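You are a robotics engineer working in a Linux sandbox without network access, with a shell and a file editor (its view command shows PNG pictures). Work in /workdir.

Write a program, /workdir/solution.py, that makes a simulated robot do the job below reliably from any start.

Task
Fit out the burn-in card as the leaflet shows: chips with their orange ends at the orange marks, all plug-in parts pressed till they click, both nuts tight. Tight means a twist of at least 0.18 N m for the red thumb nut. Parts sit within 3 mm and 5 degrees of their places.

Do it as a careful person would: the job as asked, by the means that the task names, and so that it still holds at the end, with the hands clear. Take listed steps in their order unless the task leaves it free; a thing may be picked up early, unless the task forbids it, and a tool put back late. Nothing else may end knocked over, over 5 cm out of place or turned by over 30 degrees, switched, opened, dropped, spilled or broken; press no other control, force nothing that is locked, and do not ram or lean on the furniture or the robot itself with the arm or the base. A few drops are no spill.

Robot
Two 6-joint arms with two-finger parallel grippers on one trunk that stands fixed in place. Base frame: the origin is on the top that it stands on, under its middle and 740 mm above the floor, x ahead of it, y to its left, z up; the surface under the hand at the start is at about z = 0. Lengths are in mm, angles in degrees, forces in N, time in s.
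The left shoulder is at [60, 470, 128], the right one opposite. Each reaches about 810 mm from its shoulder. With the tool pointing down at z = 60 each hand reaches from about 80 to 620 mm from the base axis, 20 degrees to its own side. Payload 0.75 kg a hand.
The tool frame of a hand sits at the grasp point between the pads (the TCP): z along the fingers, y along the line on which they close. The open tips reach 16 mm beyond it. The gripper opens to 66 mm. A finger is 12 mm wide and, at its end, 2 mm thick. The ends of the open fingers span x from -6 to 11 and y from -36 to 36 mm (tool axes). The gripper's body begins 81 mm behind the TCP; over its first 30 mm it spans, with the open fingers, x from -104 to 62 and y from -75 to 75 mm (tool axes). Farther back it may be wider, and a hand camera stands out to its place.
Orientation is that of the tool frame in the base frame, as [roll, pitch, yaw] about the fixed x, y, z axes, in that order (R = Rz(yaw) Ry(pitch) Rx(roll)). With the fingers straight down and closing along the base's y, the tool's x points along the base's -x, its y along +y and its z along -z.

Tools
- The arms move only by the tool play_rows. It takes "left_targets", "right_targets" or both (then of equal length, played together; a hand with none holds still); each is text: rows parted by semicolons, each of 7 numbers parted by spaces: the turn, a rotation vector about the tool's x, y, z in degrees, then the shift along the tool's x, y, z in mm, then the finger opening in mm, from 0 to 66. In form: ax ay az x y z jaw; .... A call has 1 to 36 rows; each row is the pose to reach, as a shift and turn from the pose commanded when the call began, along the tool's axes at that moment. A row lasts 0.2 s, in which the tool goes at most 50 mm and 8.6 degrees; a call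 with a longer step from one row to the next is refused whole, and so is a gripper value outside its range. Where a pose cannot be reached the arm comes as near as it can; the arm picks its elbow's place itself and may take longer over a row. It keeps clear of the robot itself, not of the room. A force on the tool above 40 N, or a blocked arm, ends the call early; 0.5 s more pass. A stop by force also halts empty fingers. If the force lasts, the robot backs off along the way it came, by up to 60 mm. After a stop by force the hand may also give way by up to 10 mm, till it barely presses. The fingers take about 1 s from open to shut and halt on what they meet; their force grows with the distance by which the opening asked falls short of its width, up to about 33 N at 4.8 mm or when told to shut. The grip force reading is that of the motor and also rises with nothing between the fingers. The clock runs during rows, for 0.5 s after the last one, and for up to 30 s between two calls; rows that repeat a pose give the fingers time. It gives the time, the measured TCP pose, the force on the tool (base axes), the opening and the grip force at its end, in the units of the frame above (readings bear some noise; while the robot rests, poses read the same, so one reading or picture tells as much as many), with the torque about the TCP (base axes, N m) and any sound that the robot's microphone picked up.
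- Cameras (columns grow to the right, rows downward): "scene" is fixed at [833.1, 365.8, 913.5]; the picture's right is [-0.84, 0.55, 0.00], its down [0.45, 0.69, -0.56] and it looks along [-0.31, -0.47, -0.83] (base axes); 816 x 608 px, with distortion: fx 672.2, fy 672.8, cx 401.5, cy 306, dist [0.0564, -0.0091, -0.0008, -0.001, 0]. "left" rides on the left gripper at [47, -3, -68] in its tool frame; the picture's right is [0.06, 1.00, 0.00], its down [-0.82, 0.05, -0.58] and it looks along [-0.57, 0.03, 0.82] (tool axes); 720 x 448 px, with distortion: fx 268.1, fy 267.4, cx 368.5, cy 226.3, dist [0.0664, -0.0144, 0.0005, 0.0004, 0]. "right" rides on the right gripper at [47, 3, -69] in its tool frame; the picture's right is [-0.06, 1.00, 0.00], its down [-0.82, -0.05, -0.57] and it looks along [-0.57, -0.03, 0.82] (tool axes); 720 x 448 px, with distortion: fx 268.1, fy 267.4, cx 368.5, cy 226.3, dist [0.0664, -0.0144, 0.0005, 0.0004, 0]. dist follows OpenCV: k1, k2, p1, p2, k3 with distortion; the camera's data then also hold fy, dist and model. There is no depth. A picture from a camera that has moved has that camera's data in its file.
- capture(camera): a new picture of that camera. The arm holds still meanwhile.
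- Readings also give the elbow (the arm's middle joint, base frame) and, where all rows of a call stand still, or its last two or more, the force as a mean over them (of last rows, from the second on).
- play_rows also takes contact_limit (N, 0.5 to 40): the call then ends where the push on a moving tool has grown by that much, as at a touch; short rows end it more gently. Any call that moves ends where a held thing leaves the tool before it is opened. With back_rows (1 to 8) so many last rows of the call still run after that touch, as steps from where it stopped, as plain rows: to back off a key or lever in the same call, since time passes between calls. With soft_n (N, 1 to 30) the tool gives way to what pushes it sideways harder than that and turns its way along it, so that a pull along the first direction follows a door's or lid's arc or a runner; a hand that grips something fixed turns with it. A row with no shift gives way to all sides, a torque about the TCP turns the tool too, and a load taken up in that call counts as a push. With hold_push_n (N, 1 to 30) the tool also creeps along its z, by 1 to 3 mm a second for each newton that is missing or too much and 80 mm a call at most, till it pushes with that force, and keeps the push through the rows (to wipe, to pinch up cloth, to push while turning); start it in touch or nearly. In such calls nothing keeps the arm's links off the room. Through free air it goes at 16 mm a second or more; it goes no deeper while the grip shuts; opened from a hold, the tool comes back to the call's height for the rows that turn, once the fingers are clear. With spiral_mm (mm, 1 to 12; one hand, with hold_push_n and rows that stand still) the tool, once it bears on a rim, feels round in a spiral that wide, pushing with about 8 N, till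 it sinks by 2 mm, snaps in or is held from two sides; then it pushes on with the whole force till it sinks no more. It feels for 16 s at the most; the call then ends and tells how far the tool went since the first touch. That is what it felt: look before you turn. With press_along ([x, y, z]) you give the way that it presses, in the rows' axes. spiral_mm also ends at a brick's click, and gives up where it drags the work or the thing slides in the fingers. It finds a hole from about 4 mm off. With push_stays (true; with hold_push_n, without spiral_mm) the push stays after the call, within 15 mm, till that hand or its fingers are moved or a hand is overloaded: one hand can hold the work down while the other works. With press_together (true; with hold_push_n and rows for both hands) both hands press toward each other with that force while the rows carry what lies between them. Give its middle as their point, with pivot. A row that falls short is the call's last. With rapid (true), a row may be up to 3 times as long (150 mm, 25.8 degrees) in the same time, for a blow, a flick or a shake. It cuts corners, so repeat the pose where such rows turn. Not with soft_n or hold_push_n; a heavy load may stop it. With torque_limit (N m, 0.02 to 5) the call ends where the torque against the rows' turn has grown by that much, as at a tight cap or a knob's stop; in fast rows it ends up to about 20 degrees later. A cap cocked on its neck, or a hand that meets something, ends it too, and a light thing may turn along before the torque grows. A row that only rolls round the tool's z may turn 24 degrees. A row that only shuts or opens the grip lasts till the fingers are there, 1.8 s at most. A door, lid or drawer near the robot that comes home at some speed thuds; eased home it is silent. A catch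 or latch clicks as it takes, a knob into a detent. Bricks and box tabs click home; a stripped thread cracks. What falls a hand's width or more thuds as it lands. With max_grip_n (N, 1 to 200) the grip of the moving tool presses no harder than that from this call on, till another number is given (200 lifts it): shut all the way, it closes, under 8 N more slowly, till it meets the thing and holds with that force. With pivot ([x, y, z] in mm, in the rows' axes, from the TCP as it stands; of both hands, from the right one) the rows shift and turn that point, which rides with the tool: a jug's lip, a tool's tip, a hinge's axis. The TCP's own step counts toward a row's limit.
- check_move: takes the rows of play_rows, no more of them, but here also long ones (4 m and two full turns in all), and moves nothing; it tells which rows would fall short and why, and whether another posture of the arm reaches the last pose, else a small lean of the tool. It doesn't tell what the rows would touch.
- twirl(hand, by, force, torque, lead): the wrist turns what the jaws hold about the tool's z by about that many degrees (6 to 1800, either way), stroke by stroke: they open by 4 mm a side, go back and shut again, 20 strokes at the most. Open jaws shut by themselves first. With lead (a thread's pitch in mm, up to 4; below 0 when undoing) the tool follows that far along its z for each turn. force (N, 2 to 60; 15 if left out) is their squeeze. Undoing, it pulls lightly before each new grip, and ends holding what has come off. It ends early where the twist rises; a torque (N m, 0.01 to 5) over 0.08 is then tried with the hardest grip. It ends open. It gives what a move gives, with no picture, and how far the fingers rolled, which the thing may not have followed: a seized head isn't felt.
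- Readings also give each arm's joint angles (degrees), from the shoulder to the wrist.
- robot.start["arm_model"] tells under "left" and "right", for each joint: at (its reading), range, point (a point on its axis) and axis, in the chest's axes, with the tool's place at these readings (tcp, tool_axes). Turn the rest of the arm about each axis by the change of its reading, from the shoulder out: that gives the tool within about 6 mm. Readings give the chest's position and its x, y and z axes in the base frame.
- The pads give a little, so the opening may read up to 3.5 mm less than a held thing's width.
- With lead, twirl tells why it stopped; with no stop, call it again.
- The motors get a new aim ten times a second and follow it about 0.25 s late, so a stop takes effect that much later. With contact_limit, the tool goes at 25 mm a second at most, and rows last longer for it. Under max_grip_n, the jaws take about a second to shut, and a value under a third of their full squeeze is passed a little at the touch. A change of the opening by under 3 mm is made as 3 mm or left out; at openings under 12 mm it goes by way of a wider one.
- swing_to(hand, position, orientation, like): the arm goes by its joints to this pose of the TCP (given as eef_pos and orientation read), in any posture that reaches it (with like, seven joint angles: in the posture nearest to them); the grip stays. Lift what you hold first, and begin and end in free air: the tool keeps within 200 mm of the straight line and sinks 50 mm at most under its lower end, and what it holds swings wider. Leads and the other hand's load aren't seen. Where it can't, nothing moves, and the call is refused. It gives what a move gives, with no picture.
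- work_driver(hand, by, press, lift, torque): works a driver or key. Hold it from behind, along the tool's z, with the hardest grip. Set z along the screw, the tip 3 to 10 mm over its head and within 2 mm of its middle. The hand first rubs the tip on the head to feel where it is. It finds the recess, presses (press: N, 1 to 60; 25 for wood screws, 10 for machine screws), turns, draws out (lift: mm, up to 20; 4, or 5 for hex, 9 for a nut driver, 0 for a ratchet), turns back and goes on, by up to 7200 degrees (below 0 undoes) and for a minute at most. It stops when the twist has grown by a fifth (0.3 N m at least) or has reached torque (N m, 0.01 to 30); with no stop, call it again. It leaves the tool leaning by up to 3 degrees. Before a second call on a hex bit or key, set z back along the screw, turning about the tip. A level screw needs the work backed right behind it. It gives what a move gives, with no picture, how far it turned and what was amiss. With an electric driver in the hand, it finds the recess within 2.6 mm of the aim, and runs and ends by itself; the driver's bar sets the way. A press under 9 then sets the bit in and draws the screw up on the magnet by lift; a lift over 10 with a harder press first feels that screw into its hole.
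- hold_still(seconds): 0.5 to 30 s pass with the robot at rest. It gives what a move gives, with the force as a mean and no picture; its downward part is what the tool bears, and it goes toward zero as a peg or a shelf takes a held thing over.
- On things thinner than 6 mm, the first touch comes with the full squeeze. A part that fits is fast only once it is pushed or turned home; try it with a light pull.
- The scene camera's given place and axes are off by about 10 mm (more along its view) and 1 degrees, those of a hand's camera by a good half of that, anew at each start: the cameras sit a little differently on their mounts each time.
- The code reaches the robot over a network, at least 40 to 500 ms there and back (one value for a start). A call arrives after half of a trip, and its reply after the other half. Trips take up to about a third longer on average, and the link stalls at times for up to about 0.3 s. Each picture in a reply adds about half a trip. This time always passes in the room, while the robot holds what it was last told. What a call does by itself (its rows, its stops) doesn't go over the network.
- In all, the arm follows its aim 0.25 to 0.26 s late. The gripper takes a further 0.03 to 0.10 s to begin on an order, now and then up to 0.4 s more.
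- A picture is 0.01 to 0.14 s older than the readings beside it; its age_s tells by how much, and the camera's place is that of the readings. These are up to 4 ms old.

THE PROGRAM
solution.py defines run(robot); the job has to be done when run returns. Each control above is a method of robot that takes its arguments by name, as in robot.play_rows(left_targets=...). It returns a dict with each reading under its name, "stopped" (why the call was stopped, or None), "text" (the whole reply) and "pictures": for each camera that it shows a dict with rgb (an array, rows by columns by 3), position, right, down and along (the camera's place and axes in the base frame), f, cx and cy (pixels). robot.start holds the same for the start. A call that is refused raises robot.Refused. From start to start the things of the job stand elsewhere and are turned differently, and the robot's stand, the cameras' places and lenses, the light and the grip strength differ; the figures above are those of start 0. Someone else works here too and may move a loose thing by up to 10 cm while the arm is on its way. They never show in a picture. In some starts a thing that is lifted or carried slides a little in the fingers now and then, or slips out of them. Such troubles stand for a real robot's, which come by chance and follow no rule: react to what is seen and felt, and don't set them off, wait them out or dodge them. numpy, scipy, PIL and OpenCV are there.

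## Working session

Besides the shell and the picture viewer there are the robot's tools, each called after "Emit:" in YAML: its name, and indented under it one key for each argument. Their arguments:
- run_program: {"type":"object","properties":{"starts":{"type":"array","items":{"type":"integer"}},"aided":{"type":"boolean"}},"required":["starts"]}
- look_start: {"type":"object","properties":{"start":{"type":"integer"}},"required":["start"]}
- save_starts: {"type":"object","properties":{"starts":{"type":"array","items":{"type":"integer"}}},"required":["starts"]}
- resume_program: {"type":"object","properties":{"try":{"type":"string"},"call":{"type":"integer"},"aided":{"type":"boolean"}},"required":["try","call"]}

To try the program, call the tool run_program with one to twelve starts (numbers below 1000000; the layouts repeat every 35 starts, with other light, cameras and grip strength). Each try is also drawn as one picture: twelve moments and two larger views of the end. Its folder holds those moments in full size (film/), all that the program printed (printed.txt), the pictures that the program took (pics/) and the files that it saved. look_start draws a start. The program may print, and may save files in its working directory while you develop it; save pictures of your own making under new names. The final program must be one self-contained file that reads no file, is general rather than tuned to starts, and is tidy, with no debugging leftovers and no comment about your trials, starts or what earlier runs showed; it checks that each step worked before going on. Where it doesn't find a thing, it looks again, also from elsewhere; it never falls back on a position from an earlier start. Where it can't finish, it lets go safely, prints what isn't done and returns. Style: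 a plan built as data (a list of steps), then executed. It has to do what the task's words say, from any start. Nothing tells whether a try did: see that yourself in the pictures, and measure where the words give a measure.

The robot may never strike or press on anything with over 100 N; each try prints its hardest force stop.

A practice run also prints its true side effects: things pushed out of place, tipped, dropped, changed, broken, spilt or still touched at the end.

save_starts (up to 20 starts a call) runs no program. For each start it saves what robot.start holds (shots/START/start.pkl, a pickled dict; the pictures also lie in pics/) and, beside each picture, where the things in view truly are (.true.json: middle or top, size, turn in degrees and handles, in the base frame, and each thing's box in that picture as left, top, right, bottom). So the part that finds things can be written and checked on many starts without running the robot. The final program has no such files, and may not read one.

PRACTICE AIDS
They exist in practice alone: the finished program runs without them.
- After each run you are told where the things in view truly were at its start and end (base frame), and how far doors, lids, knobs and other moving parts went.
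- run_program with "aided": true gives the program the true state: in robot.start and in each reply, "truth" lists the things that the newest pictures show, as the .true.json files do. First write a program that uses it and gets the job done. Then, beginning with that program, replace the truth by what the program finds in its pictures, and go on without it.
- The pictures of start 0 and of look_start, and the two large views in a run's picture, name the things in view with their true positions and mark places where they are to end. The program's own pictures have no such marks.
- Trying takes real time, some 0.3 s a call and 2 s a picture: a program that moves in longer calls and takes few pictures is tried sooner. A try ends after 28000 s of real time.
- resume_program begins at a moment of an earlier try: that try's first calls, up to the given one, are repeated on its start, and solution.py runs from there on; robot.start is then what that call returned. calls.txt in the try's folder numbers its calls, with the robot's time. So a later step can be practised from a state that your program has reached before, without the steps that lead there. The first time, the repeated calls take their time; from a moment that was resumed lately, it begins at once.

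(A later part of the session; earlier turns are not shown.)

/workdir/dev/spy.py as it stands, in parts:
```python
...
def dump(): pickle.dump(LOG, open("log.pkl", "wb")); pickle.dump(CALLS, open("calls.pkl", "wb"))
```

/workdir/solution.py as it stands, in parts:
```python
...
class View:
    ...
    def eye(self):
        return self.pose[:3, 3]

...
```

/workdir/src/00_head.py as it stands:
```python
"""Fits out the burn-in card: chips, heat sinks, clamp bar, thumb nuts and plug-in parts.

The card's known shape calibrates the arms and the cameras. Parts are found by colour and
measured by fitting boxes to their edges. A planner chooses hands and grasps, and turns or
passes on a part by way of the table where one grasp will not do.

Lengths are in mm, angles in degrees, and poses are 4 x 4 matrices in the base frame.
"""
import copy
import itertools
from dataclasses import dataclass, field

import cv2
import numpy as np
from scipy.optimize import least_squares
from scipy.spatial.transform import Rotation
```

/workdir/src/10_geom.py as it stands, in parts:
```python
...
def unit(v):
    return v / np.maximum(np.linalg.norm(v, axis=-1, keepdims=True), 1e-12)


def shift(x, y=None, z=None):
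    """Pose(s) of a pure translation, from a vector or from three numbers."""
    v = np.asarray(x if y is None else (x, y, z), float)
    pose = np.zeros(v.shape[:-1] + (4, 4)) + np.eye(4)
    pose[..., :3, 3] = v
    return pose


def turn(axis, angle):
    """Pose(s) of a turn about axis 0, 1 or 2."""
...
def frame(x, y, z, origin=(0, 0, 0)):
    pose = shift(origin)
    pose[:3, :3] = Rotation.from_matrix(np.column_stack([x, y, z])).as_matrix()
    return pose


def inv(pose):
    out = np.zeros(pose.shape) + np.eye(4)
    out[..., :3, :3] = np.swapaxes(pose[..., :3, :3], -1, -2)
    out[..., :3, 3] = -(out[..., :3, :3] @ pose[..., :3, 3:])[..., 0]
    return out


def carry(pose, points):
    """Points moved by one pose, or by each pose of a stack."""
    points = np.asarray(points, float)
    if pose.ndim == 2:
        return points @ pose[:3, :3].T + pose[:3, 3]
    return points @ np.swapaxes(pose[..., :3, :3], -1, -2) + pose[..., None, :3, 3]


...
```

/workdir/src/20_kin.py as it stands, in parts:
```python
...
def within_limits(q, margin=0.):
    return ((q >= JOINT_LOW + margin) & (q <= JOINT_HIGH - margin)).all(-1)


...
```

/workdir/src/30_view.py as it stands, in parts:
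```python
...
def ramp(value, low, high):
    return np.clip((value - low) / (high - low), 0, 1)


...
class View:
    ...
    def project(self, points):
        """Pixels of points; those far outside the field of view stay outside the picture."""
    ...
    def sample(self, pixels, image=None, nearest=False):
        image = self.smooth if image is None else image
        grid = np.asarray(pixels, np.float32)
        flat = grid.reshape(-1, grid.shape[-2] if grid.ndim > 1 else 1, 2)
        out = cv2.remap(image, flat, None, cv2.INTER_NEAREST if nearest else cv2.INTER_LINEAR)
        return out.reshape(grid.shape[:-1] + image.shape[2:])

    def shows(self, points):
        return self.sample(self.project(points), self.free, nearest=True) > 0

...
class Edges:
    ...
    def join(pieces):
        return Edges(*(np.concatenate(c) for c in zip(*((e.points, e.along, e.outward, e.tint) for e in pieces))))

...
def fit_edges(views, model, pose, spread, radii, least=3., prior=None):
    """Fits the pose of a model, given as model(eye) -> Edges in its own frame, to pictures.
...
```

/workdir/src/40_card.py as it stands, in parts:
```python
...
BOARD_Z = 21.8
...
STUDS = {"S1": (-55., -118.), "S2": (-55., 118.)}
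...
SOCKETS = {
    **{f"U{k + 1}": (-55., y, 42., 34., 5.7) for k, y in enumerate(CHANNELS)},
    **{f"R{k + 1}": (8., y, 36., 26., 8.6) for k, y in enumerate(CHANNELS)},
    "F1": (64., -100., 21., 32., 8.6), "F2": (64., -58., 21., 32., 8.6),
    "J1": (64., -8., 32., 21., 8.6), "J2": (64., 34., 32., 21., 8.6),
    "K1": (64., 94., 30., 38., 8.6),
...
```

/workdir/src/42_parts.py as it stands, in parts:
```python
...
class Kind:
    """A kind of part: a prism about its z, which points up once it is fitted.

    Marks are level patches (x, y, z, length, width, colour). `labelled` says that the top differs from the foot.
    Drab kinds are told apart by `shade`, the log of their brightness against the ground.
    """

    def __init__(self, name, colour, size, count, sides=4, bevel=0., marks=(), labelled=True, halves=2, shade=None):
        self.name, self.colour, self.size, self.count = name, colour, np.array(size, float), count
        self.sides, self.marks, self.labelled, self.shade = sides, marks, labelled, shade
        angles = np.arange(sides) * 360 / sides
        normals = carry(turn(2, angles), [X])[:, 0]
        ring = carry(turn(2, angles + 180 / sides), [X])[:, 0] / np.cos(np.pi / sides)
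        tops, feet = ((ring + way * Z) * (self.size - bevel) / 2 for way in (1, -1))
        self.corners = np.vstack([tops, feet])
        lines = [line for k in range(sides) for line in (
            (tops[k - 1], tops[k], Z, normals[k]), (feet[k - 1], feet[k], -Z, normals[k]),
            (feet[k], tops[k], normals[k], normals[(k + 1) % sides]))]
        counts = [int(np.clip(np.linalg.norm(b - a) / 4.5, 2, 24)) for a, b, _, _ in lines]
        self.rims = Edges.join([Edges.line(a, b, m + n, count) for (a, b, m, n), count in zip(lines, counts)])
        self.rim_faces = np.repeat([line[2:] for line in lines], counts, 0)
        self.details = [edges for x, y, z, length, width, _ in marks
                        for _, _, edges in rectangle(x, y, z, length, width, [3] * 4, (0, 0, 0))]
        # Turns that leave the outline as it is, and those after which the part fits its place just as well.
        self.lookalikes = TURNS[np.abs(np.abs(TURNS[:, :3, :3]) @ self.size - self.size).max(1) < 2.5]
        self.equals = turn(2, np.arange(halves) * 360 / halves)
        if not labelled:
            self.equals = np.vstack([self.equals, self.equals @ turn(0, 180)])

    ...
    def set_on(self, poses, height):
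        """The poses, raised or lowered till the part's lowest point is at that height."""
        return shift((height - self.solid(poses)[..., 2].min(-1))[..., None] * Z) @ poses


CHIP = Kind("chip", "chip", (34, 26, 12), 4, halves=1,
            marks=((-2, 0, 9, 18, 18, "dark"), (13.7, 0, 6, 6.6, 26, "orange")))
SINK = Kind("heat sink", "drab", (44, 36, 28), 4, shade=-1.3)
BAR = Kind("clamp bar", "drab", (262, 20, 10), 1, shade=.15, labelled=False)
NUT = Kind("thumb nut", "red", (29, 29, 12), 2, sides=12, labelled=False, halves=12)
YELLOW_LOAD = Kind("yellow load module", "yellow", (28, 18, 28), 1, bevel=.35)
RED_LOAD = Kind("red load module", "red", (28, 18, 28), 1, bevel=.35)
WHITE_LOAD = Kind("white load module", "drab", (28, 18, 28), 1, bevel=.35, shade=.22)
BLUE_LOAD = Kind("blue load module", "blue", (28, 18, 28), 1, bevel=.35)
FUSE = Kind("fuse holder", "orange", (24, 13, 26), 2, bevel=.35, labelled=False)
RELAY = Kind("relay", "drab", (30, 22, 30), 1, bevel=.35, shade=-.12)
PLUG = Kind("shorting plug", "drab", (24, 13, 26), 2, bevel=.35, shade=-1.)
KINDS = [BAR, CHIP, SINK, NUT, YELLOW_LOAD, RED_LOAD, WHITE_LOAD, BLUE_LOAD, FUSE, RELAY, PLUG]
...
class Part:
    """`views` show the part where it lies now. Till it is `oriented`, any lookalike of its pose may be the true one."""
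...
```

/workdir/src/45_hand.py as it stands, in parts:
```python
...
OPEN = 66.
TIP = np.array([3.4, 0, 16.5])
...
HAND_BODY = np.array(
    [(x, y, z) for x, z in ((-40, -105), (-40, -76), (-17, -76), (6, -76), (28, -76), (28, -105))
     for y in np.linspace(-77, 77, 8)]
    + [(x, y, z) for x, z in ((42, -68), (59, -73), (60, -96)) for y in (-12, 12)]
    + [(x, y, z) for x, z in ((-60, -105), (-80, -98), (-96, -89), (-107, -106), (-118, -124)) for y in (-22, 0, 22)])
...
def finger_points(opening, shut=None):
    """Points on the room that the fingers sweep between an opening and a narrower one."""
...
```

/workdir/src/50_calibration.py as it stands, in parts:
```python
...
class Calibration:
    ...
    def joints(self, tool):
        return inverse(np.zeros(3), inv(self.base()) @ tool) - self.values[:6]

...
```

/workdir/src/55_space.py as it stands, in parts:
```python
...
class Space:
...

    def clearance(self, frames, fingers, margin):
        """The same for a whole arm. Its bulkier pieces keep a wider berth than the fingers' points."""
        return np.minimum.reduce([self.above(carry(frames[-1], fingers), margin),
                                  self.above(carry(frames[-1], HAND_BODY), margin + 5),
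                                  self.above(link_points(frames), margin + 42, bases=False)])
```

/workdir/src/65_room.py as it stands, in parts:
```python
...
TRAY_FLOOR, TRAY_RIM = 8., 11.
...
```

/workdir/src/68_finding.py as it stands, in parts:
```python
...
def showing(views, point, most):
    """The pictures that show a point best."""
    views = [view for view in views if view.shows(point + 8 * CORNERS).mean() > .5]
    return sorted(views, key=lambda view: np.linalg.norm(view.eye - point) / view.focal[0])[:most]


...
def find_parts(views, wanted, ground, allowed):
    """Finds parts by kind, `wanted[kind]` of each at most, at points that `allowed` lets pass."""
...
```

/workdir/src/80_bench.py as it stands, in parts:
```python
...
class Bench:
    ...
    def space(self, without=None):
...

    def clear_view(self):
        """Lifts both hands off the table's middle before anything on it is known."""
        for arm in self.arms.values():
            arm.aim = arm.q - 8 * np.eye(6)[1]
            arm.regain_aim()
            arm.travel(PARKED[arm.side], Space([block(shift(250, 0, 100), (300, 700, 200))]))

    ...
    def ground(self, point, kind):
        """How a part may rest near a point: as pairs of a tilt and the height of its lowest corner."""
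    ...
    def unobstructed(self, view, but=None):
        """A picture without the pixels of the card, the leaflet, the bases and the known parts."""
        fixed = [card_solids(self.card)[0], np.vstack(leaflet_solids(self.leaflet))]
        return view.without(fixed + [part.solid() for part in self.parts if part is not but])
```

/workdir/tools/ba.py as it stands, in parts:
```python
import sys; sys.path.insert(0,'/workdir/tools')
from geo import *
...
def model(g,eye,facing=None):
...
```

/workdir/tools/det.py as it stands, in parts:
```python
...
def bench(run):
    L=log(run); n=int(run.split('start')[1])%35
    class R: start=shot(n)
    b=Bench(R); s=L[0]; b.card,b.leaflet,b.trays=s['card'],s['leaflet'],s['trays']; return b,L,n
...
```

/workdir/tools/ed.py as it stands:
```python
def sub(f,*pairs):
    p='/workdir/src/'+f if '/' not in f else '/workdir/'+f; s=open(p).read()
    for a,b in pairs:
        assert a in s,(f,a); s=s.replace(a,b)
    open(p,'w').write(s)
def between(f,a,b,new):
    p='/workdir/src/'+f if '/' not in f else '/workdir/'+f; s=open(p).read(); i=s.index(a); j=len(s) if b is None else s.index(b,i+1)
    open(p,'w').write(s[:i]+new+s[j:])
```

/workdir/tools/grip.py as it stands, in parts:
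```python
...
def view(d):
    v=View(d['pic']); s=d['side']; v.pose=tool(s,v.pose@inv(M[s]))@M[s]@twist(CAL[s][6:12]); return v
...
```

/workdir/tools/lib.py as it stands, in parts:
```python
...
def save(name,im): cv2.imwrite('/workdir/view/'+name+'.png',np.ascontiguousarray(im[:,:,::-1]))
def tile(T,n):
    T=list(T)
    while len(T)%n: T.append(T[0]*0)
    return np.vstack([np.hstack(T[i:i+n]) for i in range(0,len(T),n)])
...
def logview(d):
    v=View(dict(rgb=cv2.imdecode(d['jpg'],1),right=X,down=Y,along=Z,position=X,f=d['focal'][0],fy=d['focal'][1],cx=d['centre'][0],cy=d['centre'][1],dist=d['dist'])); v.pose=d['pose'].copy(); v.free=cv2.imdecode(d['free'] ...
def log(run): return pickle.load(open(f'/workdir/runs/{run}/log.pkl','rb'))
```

View /workdir/view/a.png

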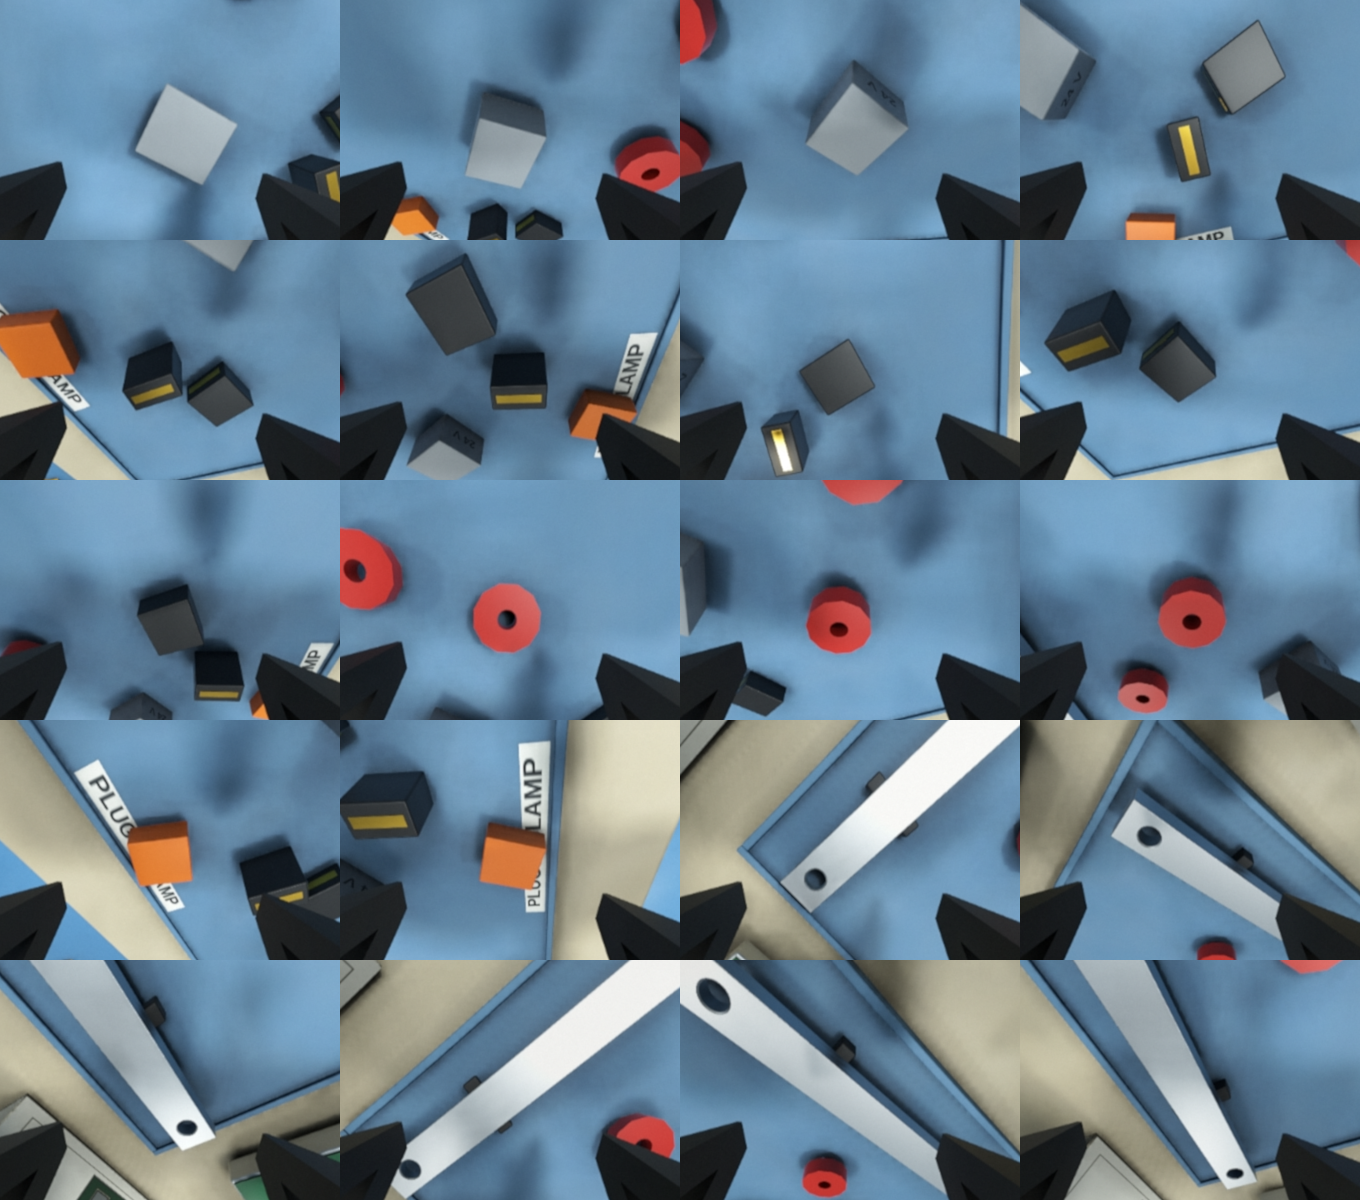

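View /workdir/view/b.png

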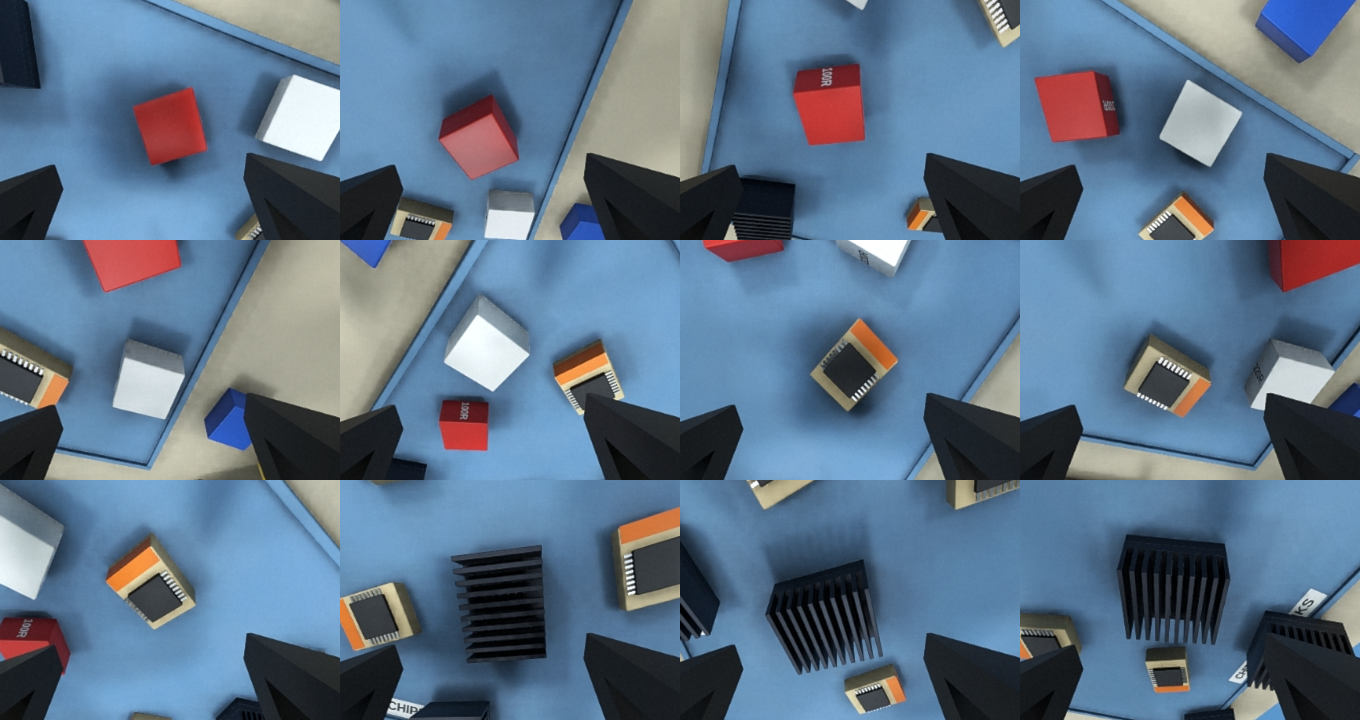

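```bash
cd /workdir && cat > src/70_planner.py <<'EOF'


# ---------------------------------------------------------------- choosing hands and grasps

HOVER = 42.  # how high over a part the hand stops to look
GAPE = 10.  # how much wider than a part the fingers open
REGRASP_COST = 1.
PAD = np.array([(x, 0, z) for z in range(-20, 17) for x in range(-16, 17)
                if -1.5 - .36 * (16.5 - z) < x < 8.3 + .2 * (16.5 - z)])


def upward(pose):
    """That axis of a pose which points up most."""
    axis = np.abs(pose[2, :3]).argmax()
    return pose[:3, axis] * np.sign(pose[2, axis])


@dataclass
class Grasps:
    """Ways to hold a part: poses of the tool in the part's frame, the widths held, and how poor each hold is."""
    poses: np.ndarray
    widths: np.ndarray
    flaws: np.ndarray

    @staticmethod
    @functools.cache
    def of(kind):
        poses, widths, flaws = [], [], []
        for axis in kind.closings:
            across, along = np.delete(np.eye(3), axis, 0)
            face = kind.size * (1, np.tan(np.pi / kind.sides), 1) / 2 + 1e-6
            for way, angle, u, v in itertools.product((1, -1), range(0, 360, 15), (-3, 0, 3), (-3, 0, 2.5, 6)):
                closing = way * np.eye(3)[axis]
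                pose = frame(np.cross(closing, along), closing, along, u * across + v * along) @ turn(1, angle) @ shift(-TIP)
                pad = carry(pose, PAD)
                pad = pad[(np.abs(pad) < face).all(1)]
                if len(pad) >= 35 and (np.abs(carry(pose, HAND_BODY)) > kind.size / 2 + 12).any(1).all():
                    poses.append(pose)
                    widths.append(kind.size[axis])
                    flaws.append(.6 * (1 - ramp(len(pad), 35, 170)) + .04 * np.linalg.norm(pad.mean(0)[:2]))
        return Grasps(np.array(poses), np.array(widths), np.array(flaws))


def hold_costs(arm, space, poses, grasps, lean_cost, among=True):
    """How awkward each grasp is at each pose of a part; infinite where the arm cannot take it."""
    up = upward(poses[0])
    costs = np.full((len(poses), len(grasps.poses)), np.inf)
    closing, pointing = ((up @ poses[:, :3, :3]) @ grasps.poses[:, :3, axis].T for axis in (1, 2))
    for width in np.unique(grasps.widths):
        which, how = np.nonzero((np.abs(closing) < .2) & (pointing < -.45) & (grasps.widths == width) & among)
        tools = poses[which] @ grasps.poses[how]
        q, above = arm.model.joints(tools), arm.model.joints(shift(HOVER * up) @ tools)
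        good = within_limits(q, 2) & within_limits(above, 2) & (np.abs(q - above).max(1) < 40)
        which, how, q, above = which[good], how[good], q[good], above[good]
        frames, fingers = arm.model.frames(q), finger_points(min(width + GAPE, OPEN), width)
        clear = np.minimum(space.clearance(frames, fingers, 2), space.clearance(arm.model.frames(above), fingers, 2)) > 0
        cramped = space.clearance(frames, fingers, 5) < -3
        strain = (ramp(np.minimum(q[:, 2], above[:, 2]), 45, 20) ** 2 + ramp(np.minimum(q[:, 4], above[:, 4]), 30, 8)
                  + .5 * ramp(np.abs(q[:, 3]), 60, 150) + .2 * ramp(np.abs(q[:, 5]), 90, 170))
        lean = np.degrees(np.arccos(np.clip(-frames[-1][:, 2, 2], -1, 1)))
        costs[which, how] = np.where(clear, .4 * cramped + .6 * strain + lean_cost * (lean / 45) ** 2, np.inf)
    return costs + grasps.flaws / 2


def resting_poses(kind, spots):
    """The poses in which a part may be set down at each spot: upright, or lying if it is a slab."""
    rests = [np.eye(4)] + [turn(0, 90 * way) for way in (1, -1) if kind.size[1] < kind.size[2]]
    ways = (turn(2, np.arange(0, 360, 30))[:, None] @ rests).reshape(-1, 4, 4)
    return [shift(spot) @ kind.set_on(ways, 0) for spot in spots]


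@dataclass
class Move:
    """One carry of a part: the grasp in its frame, and the pose that it is brought to."""
    arm: Arm
    grasp: np.ndarray
    width: float
    place: np.ndarray
    final: bool
    cost: float


def plan_move(arms, space, goal_space, part, goal, spots):
    """The first carry of the cheapest series that brings a part to its goal, or None."""
    kind, grasps = part.kind, Grasps.of(part.kind)
    count = len(grasps.poses)

    def costs(where, poses, lean_cost, among=np.ones(2 * count, bool)):
        return np.hstack([hold_costs(arm, where, poses, grasps, lean_cost, among[k * count:][:count]) for k, arm in enumerate(arms)])

    def move(state, place, final, cost):
        twin = kind.equals[starts[:, state].argmin()]
        return Move(arms[state // count], twin @ grasps.poses[state % count], grasps.widths[state % count],
                    place @ inv(twin), final, cost)

    starts, ends = costs(space, part.pose @ kind.equals, .25), costs(goal_space, goal @ kind.equals, .6)
    first, last = starts.min(0), ends.min(0)
    state = (first + last).argmin()
    best = move(state, goal @ kind.equals[ends[:, state].argmin()], True, (first + last)[state])
    places = resting_poses(kind, spots)
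    for regrasps, among in ((1, np.isfinite(first) | np.isfinite(last)), (3, np.ones(2 * count, bool))):
        if not places or best.cost <= first.min() + last.min() + min(regrasps, 2) * REGRASP_COST + .4:
            break
        table = np.vstack([costs(space, poses, .25, among) for poses in places]).astype(np.float32)
        onward = last
        for _ in range(regrasps):
            onward = np.minimum(onward, (table + (table + onward).min(1, keepdims=True)).min(0) + REGRASP_COST)
            onward, remaining = onward, (table + onward).min(1, keepdims=True)
        totals = first + table + remaining + REGRASP_COST
        place, state = np.unravel_index(totals.argmin(), totals.shape)
        if totals[place, state] < best.cost:
            best = move(state, np.vstack(places)[place], False, totals[place, state])
    return best if np.isfinite(best.cost) else None
EOF
python - <<'EOF'
import sys; sys.path.insert(0,'/workdir/tools')
from ed import *
sub('70_planner.py',('''        onward = last
        for _ in range(regrasps):
            onward = np.minimum(onward, (table + (table + onward).min(1, keepdims=True)).min(0) + REGRASP_COST)
            onward, remaining = onward, (table + onward).min(1, keepdims=True)
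        totals = first + table + remaining + REGRASP_COST
''','''        onward = last
        for _ in range(regrasps):
            onward = table + (table + np.minimum(last, onward.reshape(-1, 2 * count).min(0))).min(1, keepdims=True) + REGRASP_COST
        totals = first + onward
'''))
sub('00_head.py',('import itertools\n','import functools\nimport itertools\n'))
sub('42_parts.py',('labelled=True, halves=2, shade=None):','labelled=True, halves=2, shade=None,\n                 closings=(0, 1, 2)):'),
 ('self.sides, self.marks, self.labelled, self.shade = sides, marks, labelled, shade','self.sides, self.marks, self.labelled, self.shade, self.closings = sides, marks, labelled, shade, closings'),
 ('shade=.15, labelled=False)','shade=.15, labelled=False, closings=(1,))'),
 ('labelled=False, halves=12)','labelled=False, halves=12, closings=(0,))'),
 ('`labelled` says that the top differs from the foot.','`labelled` says that the top differs from the foot.\n    `closings` are the axes along which fingers can close on it.'))
sub('55_space.py',('''    def clearance(self''','''    def open_spots(self, low, high, room, count):
        """Flat places on the table or a tray, between two corners, that have most room around them."""
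        heights = self.heights(0, True)
        flat = ((heights == 0) | (heights == 10 * TRAY_FLOOR)).astype(np.uint8)
        (left, top), (right, bottom) = (np.array([low, high]) - self.ORIGIN).astype(int)
        free, spots = cv2.distanceTransform(flat, cv2.DIST_L2, 3)[top:bottom, left:right].copy(), []
        while len(spots) < count and free.max() > room:
            column, row = cv2.minMaxLoc(free)[3]
            cv2.circle(free, (column, row), 75, 0, -1)
            spots.append((*(self.ORIGIN + (column + left, row + top)), heights[row + top, column + left] / 10))
        return np.array(spots).reshape(-1, 3)

    def clearance(self'''))
sub('80_bench.py',('''    def clear_view(self):''','''    def spots(self, part):
        """Where a part can be set down for a new grasp."""
        x, y = self.card[:2, 3]
        return self.space(part).open_spots((x - 220, y - 400), (x + 120, y + 400), part.kind.size[:2].max() / 2 + 14, 24)

    def clear_view(self):'''))
EOF
cat > src/90_plan.py <<'EOF'


# ---------------------------------------------------------------- the plan

def seat(kind, x, y, foot, yaw=0):
    """The pose of a fitted part in the card's frame."""
    return shift(x, y, BOARD_Z + foot + kind.size[2] / 2) @ turn(2, yaw)

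GOALS = ([(CHIP, f"U{k}", seat(CHIP, *SOCKETS[f"U{k}"][:2], 0)) for k in (1, 2, 3, 4)]
         + [(SINK, f"U{k}", seat(SINK, *SOCKETS[f"U{k}"][:2], 15)) for k in (1, 2, 3, 4)]
         + [(BAR, "bar", seat(BAR, -55, 0, 43, 90))]
         + [(NUT, s, seat(NUT, *STUDS[s], 70)) for s in STUDS]
         + [(kind, s, seat(kind, *SOCKETS[s][:2], 0, yaw)) for kind, s, yaw in (
             (YELLOW_LOAD, "R1", 0), (RED_LOAD, "R2", 0), (WHITE_LOAD, "R3", 0), (BLUE_LOAD, "R4", 0), (FUSE, "F1", 90), (FUSE, "F2", 90),
             (RELAY, "K1", 90), (PLUG, "J1", 0), (PLUG, "J2", 0))])
EOF
cat > tools/plan0.py <<'EOF'
from det import *
for run in sys.argv[1:]:
    b,L,n=bench(run); V=[b.unobstructed(logview(d)) for d in L if d['tag']=='survey']
    f=f'/tmp/parts_{run}.pkl'
    if not os.path.exists(f): pickle.dump([(p.kind.name,p.pose) for p in find_parts(V,{k:k.count for k in KINDS if k is not BAR},b.ground,b.on_table)],open(f,'wb'))
    K={k.name:k for k in KINDS}; b.parts=[Part(K[n_],p) for n_,p in pickle.load(open(f,'rb'))]
    tr=L[0]['truth']; c=tr[0]['centre']; W=b.card@shift(-c[0],-c[1],0)
    for a in b.arms.values(): a.model.values[12:14]=W[:2,3]
    t=[t for t in tr if t['name']=='clamp bar'][0]; b.parts.append(Part(BAR,W@shift(t['centre'])@turn(2,t['yaw'])))
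    for p in b.parts:
        if upward(p.pose)[2]>.99 and p.kind is not BAR: p.pose=p.kind.set_on(p.pose,b.ground(p.pose[:3,3],p.kind)[0][1])
        if p.kind in (SINK,) and p.pose[2,2]<0: p.pose=p.pose@turn(0,180)
    print(run,c)
    for kind,name,g in GOALS:
        c=[p for p in b.parts if p.kind is kind and not p.fitted]
        if not c: continue
        p=c[0]; out=[]; t=time.time()
        for k in range(5):
            sp=b.space(p); m=plan_move(list(b.arms.values()),sp,sp,p,b.card@g,b.spots(p))
            if m is None: out.append('NONE'); break
            ln=lambda T:np.degrees(np.arccos(np.clip(-T[2,2],-1,1)))
            out.append('%s w%d %.0f>%.0f c%.1f %s'%(m.arm.side[0],m.width,ln(p.pose@m.grasp),ln(m.place@m.grasp),m.cost,'' if m.final else m.place[:3,3].round()))
            p.pose=m.place
            if m.final: break
        p.pose=b.card@g if kind is not NUT else b.card@shift(0,0,-17)@g; p.fitted=True
        print('  %-6s %-3s %.1fs'%(kind.name[:6],name,time.time()-t),' | '.join(out))
EOF
cd tools && python plan0.py 008_start0 009_start19
```

```text
008_start0 [475.0, -170.0, 46.0]
  chip   U1  0.4s r w34 2>0 c0.6 
  chip   U2  0.1s r w34 2>0 c0.6 
  chip   U3  0.1s r w26 2>0 c0.6 
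  chip   U4  2.2s NONE
  heat s U1  0.4s r w44 2>0 c0.0 
  heat s U2  0.1s r w44 4>0 c0.0 
  heat s U3  0.1s r w44 4>0 c0.0 
  heat s U4  0.1s r w44 6>0 c0.0 
  clamp  bar 0.2s NONE
  thumb  S1  1.0s l w29 15>15 c2.1 [326. -54.   6.] | r w29 0>0 c0.4 
  thumb  S2  0.2s l w29 29>30 c0.9 
  yellow R1  0.4s r w28 1>0 c0.0 
  red lo R2  0.4s r w28 60>30 c1.4 
  white  R3  2.5s l w18 15>15 c1.1 [326. -54.  14.] | r w28 0>0 c0.0 
  blue l R4  3.2s r w28 30>60 c1.8 [ 587. -560.   22.] | r w28 0>0 c0.0 
  fuse h F1  12.1s l w24 30>60 c2.8 [326. -54.  13.] | r w13 0>0 c0.0 
  fuse h F2  11.9s l w24 30>60 c2.8 [326. -54.  13.] | r w13 0>0 c0.0 
  relay  K1  13.4s l w30 56>60 c4.8 [539.  94.  19.] | l w30 45>45 c2.4 [485.  41.  23.] | r w30 30>30 c0.8 
  shorti J1  12.0s l w26 14>15 c3.9 [326. -54.   6.] | r w24 0>0 c2.5 [ 484. -556.   14.] | r w24 60>30 c1.2 
  shorti J2  21.0s l w24 30>30 c4.6 [429. 195.  14.] | l w24 30>60 c2.9 [326. -54.  13.] | r w13 15>15 c0.2 
009_start19 [425.0, -20.0, 46.0]
  chip   U1  0.1s r w34 7>0 c0.9 
  chip   U2  0.1s r w34 2>0 c0.6 
  chip   U3  0.1s r w26 2>0 c0.7 
  chip   U4  1.9s NONE
  heat s U1  0.1s r w44 14>0 c0.1 
  heat s U2  0.1s r w44 1>0 c0.0 
  heat s U3  0.1s r w44 21>15 c0.2 
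  heat s U4  0.1s r w44 17>15 c0.3 
  clamp  bar 0.1s l w20 15>15 c0.5 
  thumb  S1  0.2s l w29 44>45 c1.4 
  thumb  S2  0.2s l w29 1>0 c0.4 
  yellow R1  1.5s r w28 31>60 c1.7 [ 530. -311.   22.] | r w28 0>0 c0.0 
  red lo R2  0.1s r w28 59>30 c1.2 
  white  R3  2.7s r w28 44>45 c1.9 [ 511. -330.   22.] | r w28 15>15 c0.2 
  blue l R4  1.0s r w28 16>15 c2.5 [ 513. -406.   17.] | r w28 60>30 c1.3 
  fuse h F1  22.1s l w24 45>45 c4.5 [546. 223.  21.] | l w13 60>60 c2.5 
  fuse h F2  12.1s l w24 45>45 c3.0 [215. 314.  13.] | l w13 45>45 c1.0 
  relay  K1  4.2s l w30 47>45 c1.7 [547. 131.  23.] | l w30 15>15 c0.1 
  shorti J1  3.1s l w24 1>0 c2.5 [436. 336.  14.] | l w24 60>30 c1.2 
  shorti J2  3.2s l w24 1>0 c2.5 [450. 327.  14.] | l w24 60>30 c1.2 
```

```bash
cd /workdir && cat > tools/lab.py <<'EOF'
from det import *
def writing(view, kind, pose):
    x, y = np.meshgrid(np.linspace(-.33, .33, 31) * kind.size[0], np.linspace(-.27, .27, 15) * kind.size[1])
    points = carry(pose, np.dstack([x, y, np.full(x.shape, kind.size[2] / 2)]))
    ray = view.eye - points[7, 15]
    sharpness = unit(ray) @ pose[:3, 2] * view.focal[0] / np.linalg.norm(ray)
    if sharpness < .15 or not view.shows(points).all(): return None
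    raw = view.sample(view.project(points))
    patch = np.log(cv2.GaussianBlur(raw, (0, 0), 1) + 25).reshape(-1, 3)
    plane = np.column_stack([np.ones(x.size), x.ravel(), y.ravel()])
    return sharpness, (patch - plane @ np.linalg.lstsq(plane, patch, rcond=None)[0]).std(0).max(), raw
T=[]
for run in sys.argv[1:]:
    b,L,n=bench(run); V0=[logview(d) for d in L if d['tag']=='survey']; V=[b.unobstructed(v) for v in V0]
    f=f'/tmp/parts_{run}.pkl'
    if not os.path.exists(f): pickle.dump([(p.kind.name,p.pose) for p in find_parts(V,{k:k.count for k in KINDS if k is not BAR},b.ground,b.on_table)],open(f,'wb'))
    K={k.name:k for k in KINDS}; b.parts=[Part(K[n_],p) for n_,p in pickle.load(open(f,'rb'))]
    for p in b.parts:
        if p.kind in (CHIP,NUT,SINK): continue
        tops={}
        for l in p.kind.lookalikes: tops.setdefault(tuple(l[:3,2].round()),l)
        out=[]; row=[]
        for l in tops.values():
            e=[]
            for v in showing(V0,p.pose[:3,3],5):
                v=b.unobstructed(v,p); f=fit_edges([v],p.kind.edges,p.pose,[1.5,1.5,1.5,.5,.5,1],(2.5,2),least=4.)
                w=writing(v,p.kind,f.pose@l)
                if w: e.append(w)
            e.sort(key=lambda w:-w[0]); out.append(' '.join('%.2f:%.3f'%w[:2] for w in e[:2]).ljust(22))
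            row.append(cv2.resize(e[0][2],(93,45)).astype(np.uint8) if e else np.zeros((45,93,3),np.uint8))
        print(p.kind.name[:6],' | '.join(out)); T.append(np.hstack(row+[np.full((45,10,3),255,np.uint8)]))
save('a',tile(T,3))
EOF
cd tools && python lab.py 008_start0 009_start19 009_start4 009_start9
```

```text
red lo 0.54:0.030 0.23:0.043  | 0.47:0.303 0.21:0.135  | 0.23:0.019             | 0.46:0.036 0.38:0.029 
yellow 1.01:0.079 0.57:0.060  |                        |                        | 0.51:0.027            
blue l 0.31:0.019             | 0.33:0.029             |                        |                       
shorti                        | 0.54:0.045 0.51:0.040  |                        | 0.17:0.048            
shorti                        | 0.52:0.016 0.20:0.021  | 0.43:0.070             | 0.30:0.100            
fuse h 0.51:0.029 0.41:0.019  |                        | 0.27:0.021             | 0.25:0.028            
fuse h 0.50:0.021             | 0.34:0.069             |                        | 0.43:0.061            
relay                        | 0.53:0.011 0.34:0.010  |                        | 0.17:0.055            
white  1.01:0.003 0.87:0.002  |                        | 0.46:0.002             | 0.31:0.005            
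yellow 0.48:0.064             | 0.24:0.031             | 0.37:0.017 0.16:0.051  | 0.24:0.030            
fuse h 0.23:0.010 0.22:0.067  |                        | 0.53:0.071 0.43:0.063  |                       
red lo                        | 0.49:0.287 0.29:0.173  | 0.25:0.021             | 0.35:0.029            
white  0.44:0.014 0.18:0.011  | 0.32:0.050 0.28:0.061  | 0.46:0.013             | 0.44:0.011            
blue l 0.23:0.024             | 0.34:0.281             | 0.48:0.024 0.38:0.017  |                       
shorti 0.40:0.043             |                        | 0.55:0.072 0.31:0.042  | 0.39:0.056            
shorti 0.46:0.108 0.24:0.023  | 0.40:0.020             | 0.56:0.060 0.30:0.048  | 0.31:0.031            
fuse h 0.22:0.038             | 0.45:0.019             | 0.17:0.029             | 0.52:0.062            
relay 0.55:0.044 0.30:0.036  | 0.20:0.014             | 0.46:0.013             |                       
yellow 0.40:0.094 0.28:0.080  | 0.36:0.062 0.24:0.055  | 0.48:0.028 0.47:0.034  | 0.54:0.036            
shorti 0.17:0.110             | 0.50:0.015             | 0.51:0.016 0.38:0.048  | 0.18:0.014            
blue l 1.06:0.248 0.82:0.361  |                        | 0.54:0.023             | 0.54:0.028 0.41:0.023 
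fuse h 0.88:0.016 0.88:0.005  |                        |                        |                       
red lo 0.56:0.155 0.39:0.110  | 0.36:0.034             | 0.50:0.029 0.31:0.170  |                       
shorti 1.01:0.221 0.95:0.216  |                        | 0.51:0.015 0.46:0.019  |                       
white  0.32:0.016             |                        | 0.46:0.011 0.36:0.009  |                       
relay                        | 0.20:0.103             | 0.23:0.012             |                       
fuse h 0.40:0.023 0.24:0.041  | 0.37:0.070             | 0.42:0.051             | 0.46:0.051 0.22:0.024 
yellow 0.22:0.021             | 0.34:0.039             | 0.50:0.098             | 0.55:0.023 0.40:0.032 
white  0.18:0.046             | 0.45:0.009 0.36:0.009  | 0.21:0.027             | 0.28:0.014            
fuse h                        |                        |                        |                       
fuse h                        | 0.51:0.023             |                        |                       
shorti 0.18:0.135             |                        | 0.43:0.115             |                       
shorti 0.30:0.048             | 0.36:0.094 0.15:0.028  | 0.53:0.080 0.35:0.068  | 0.27:0.027            
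blue l 0.35:0.010             | 0.34:0.014             | 0.47:0.011             | 0.17:0.150            
red lo 1.15:0.003 0.57:0.044  |                        | 0.22:0.065             | 0.19:0.034            
relay 0.98:0.004 0.87:0.008  |                        | 0.17:0.073             |                       
```

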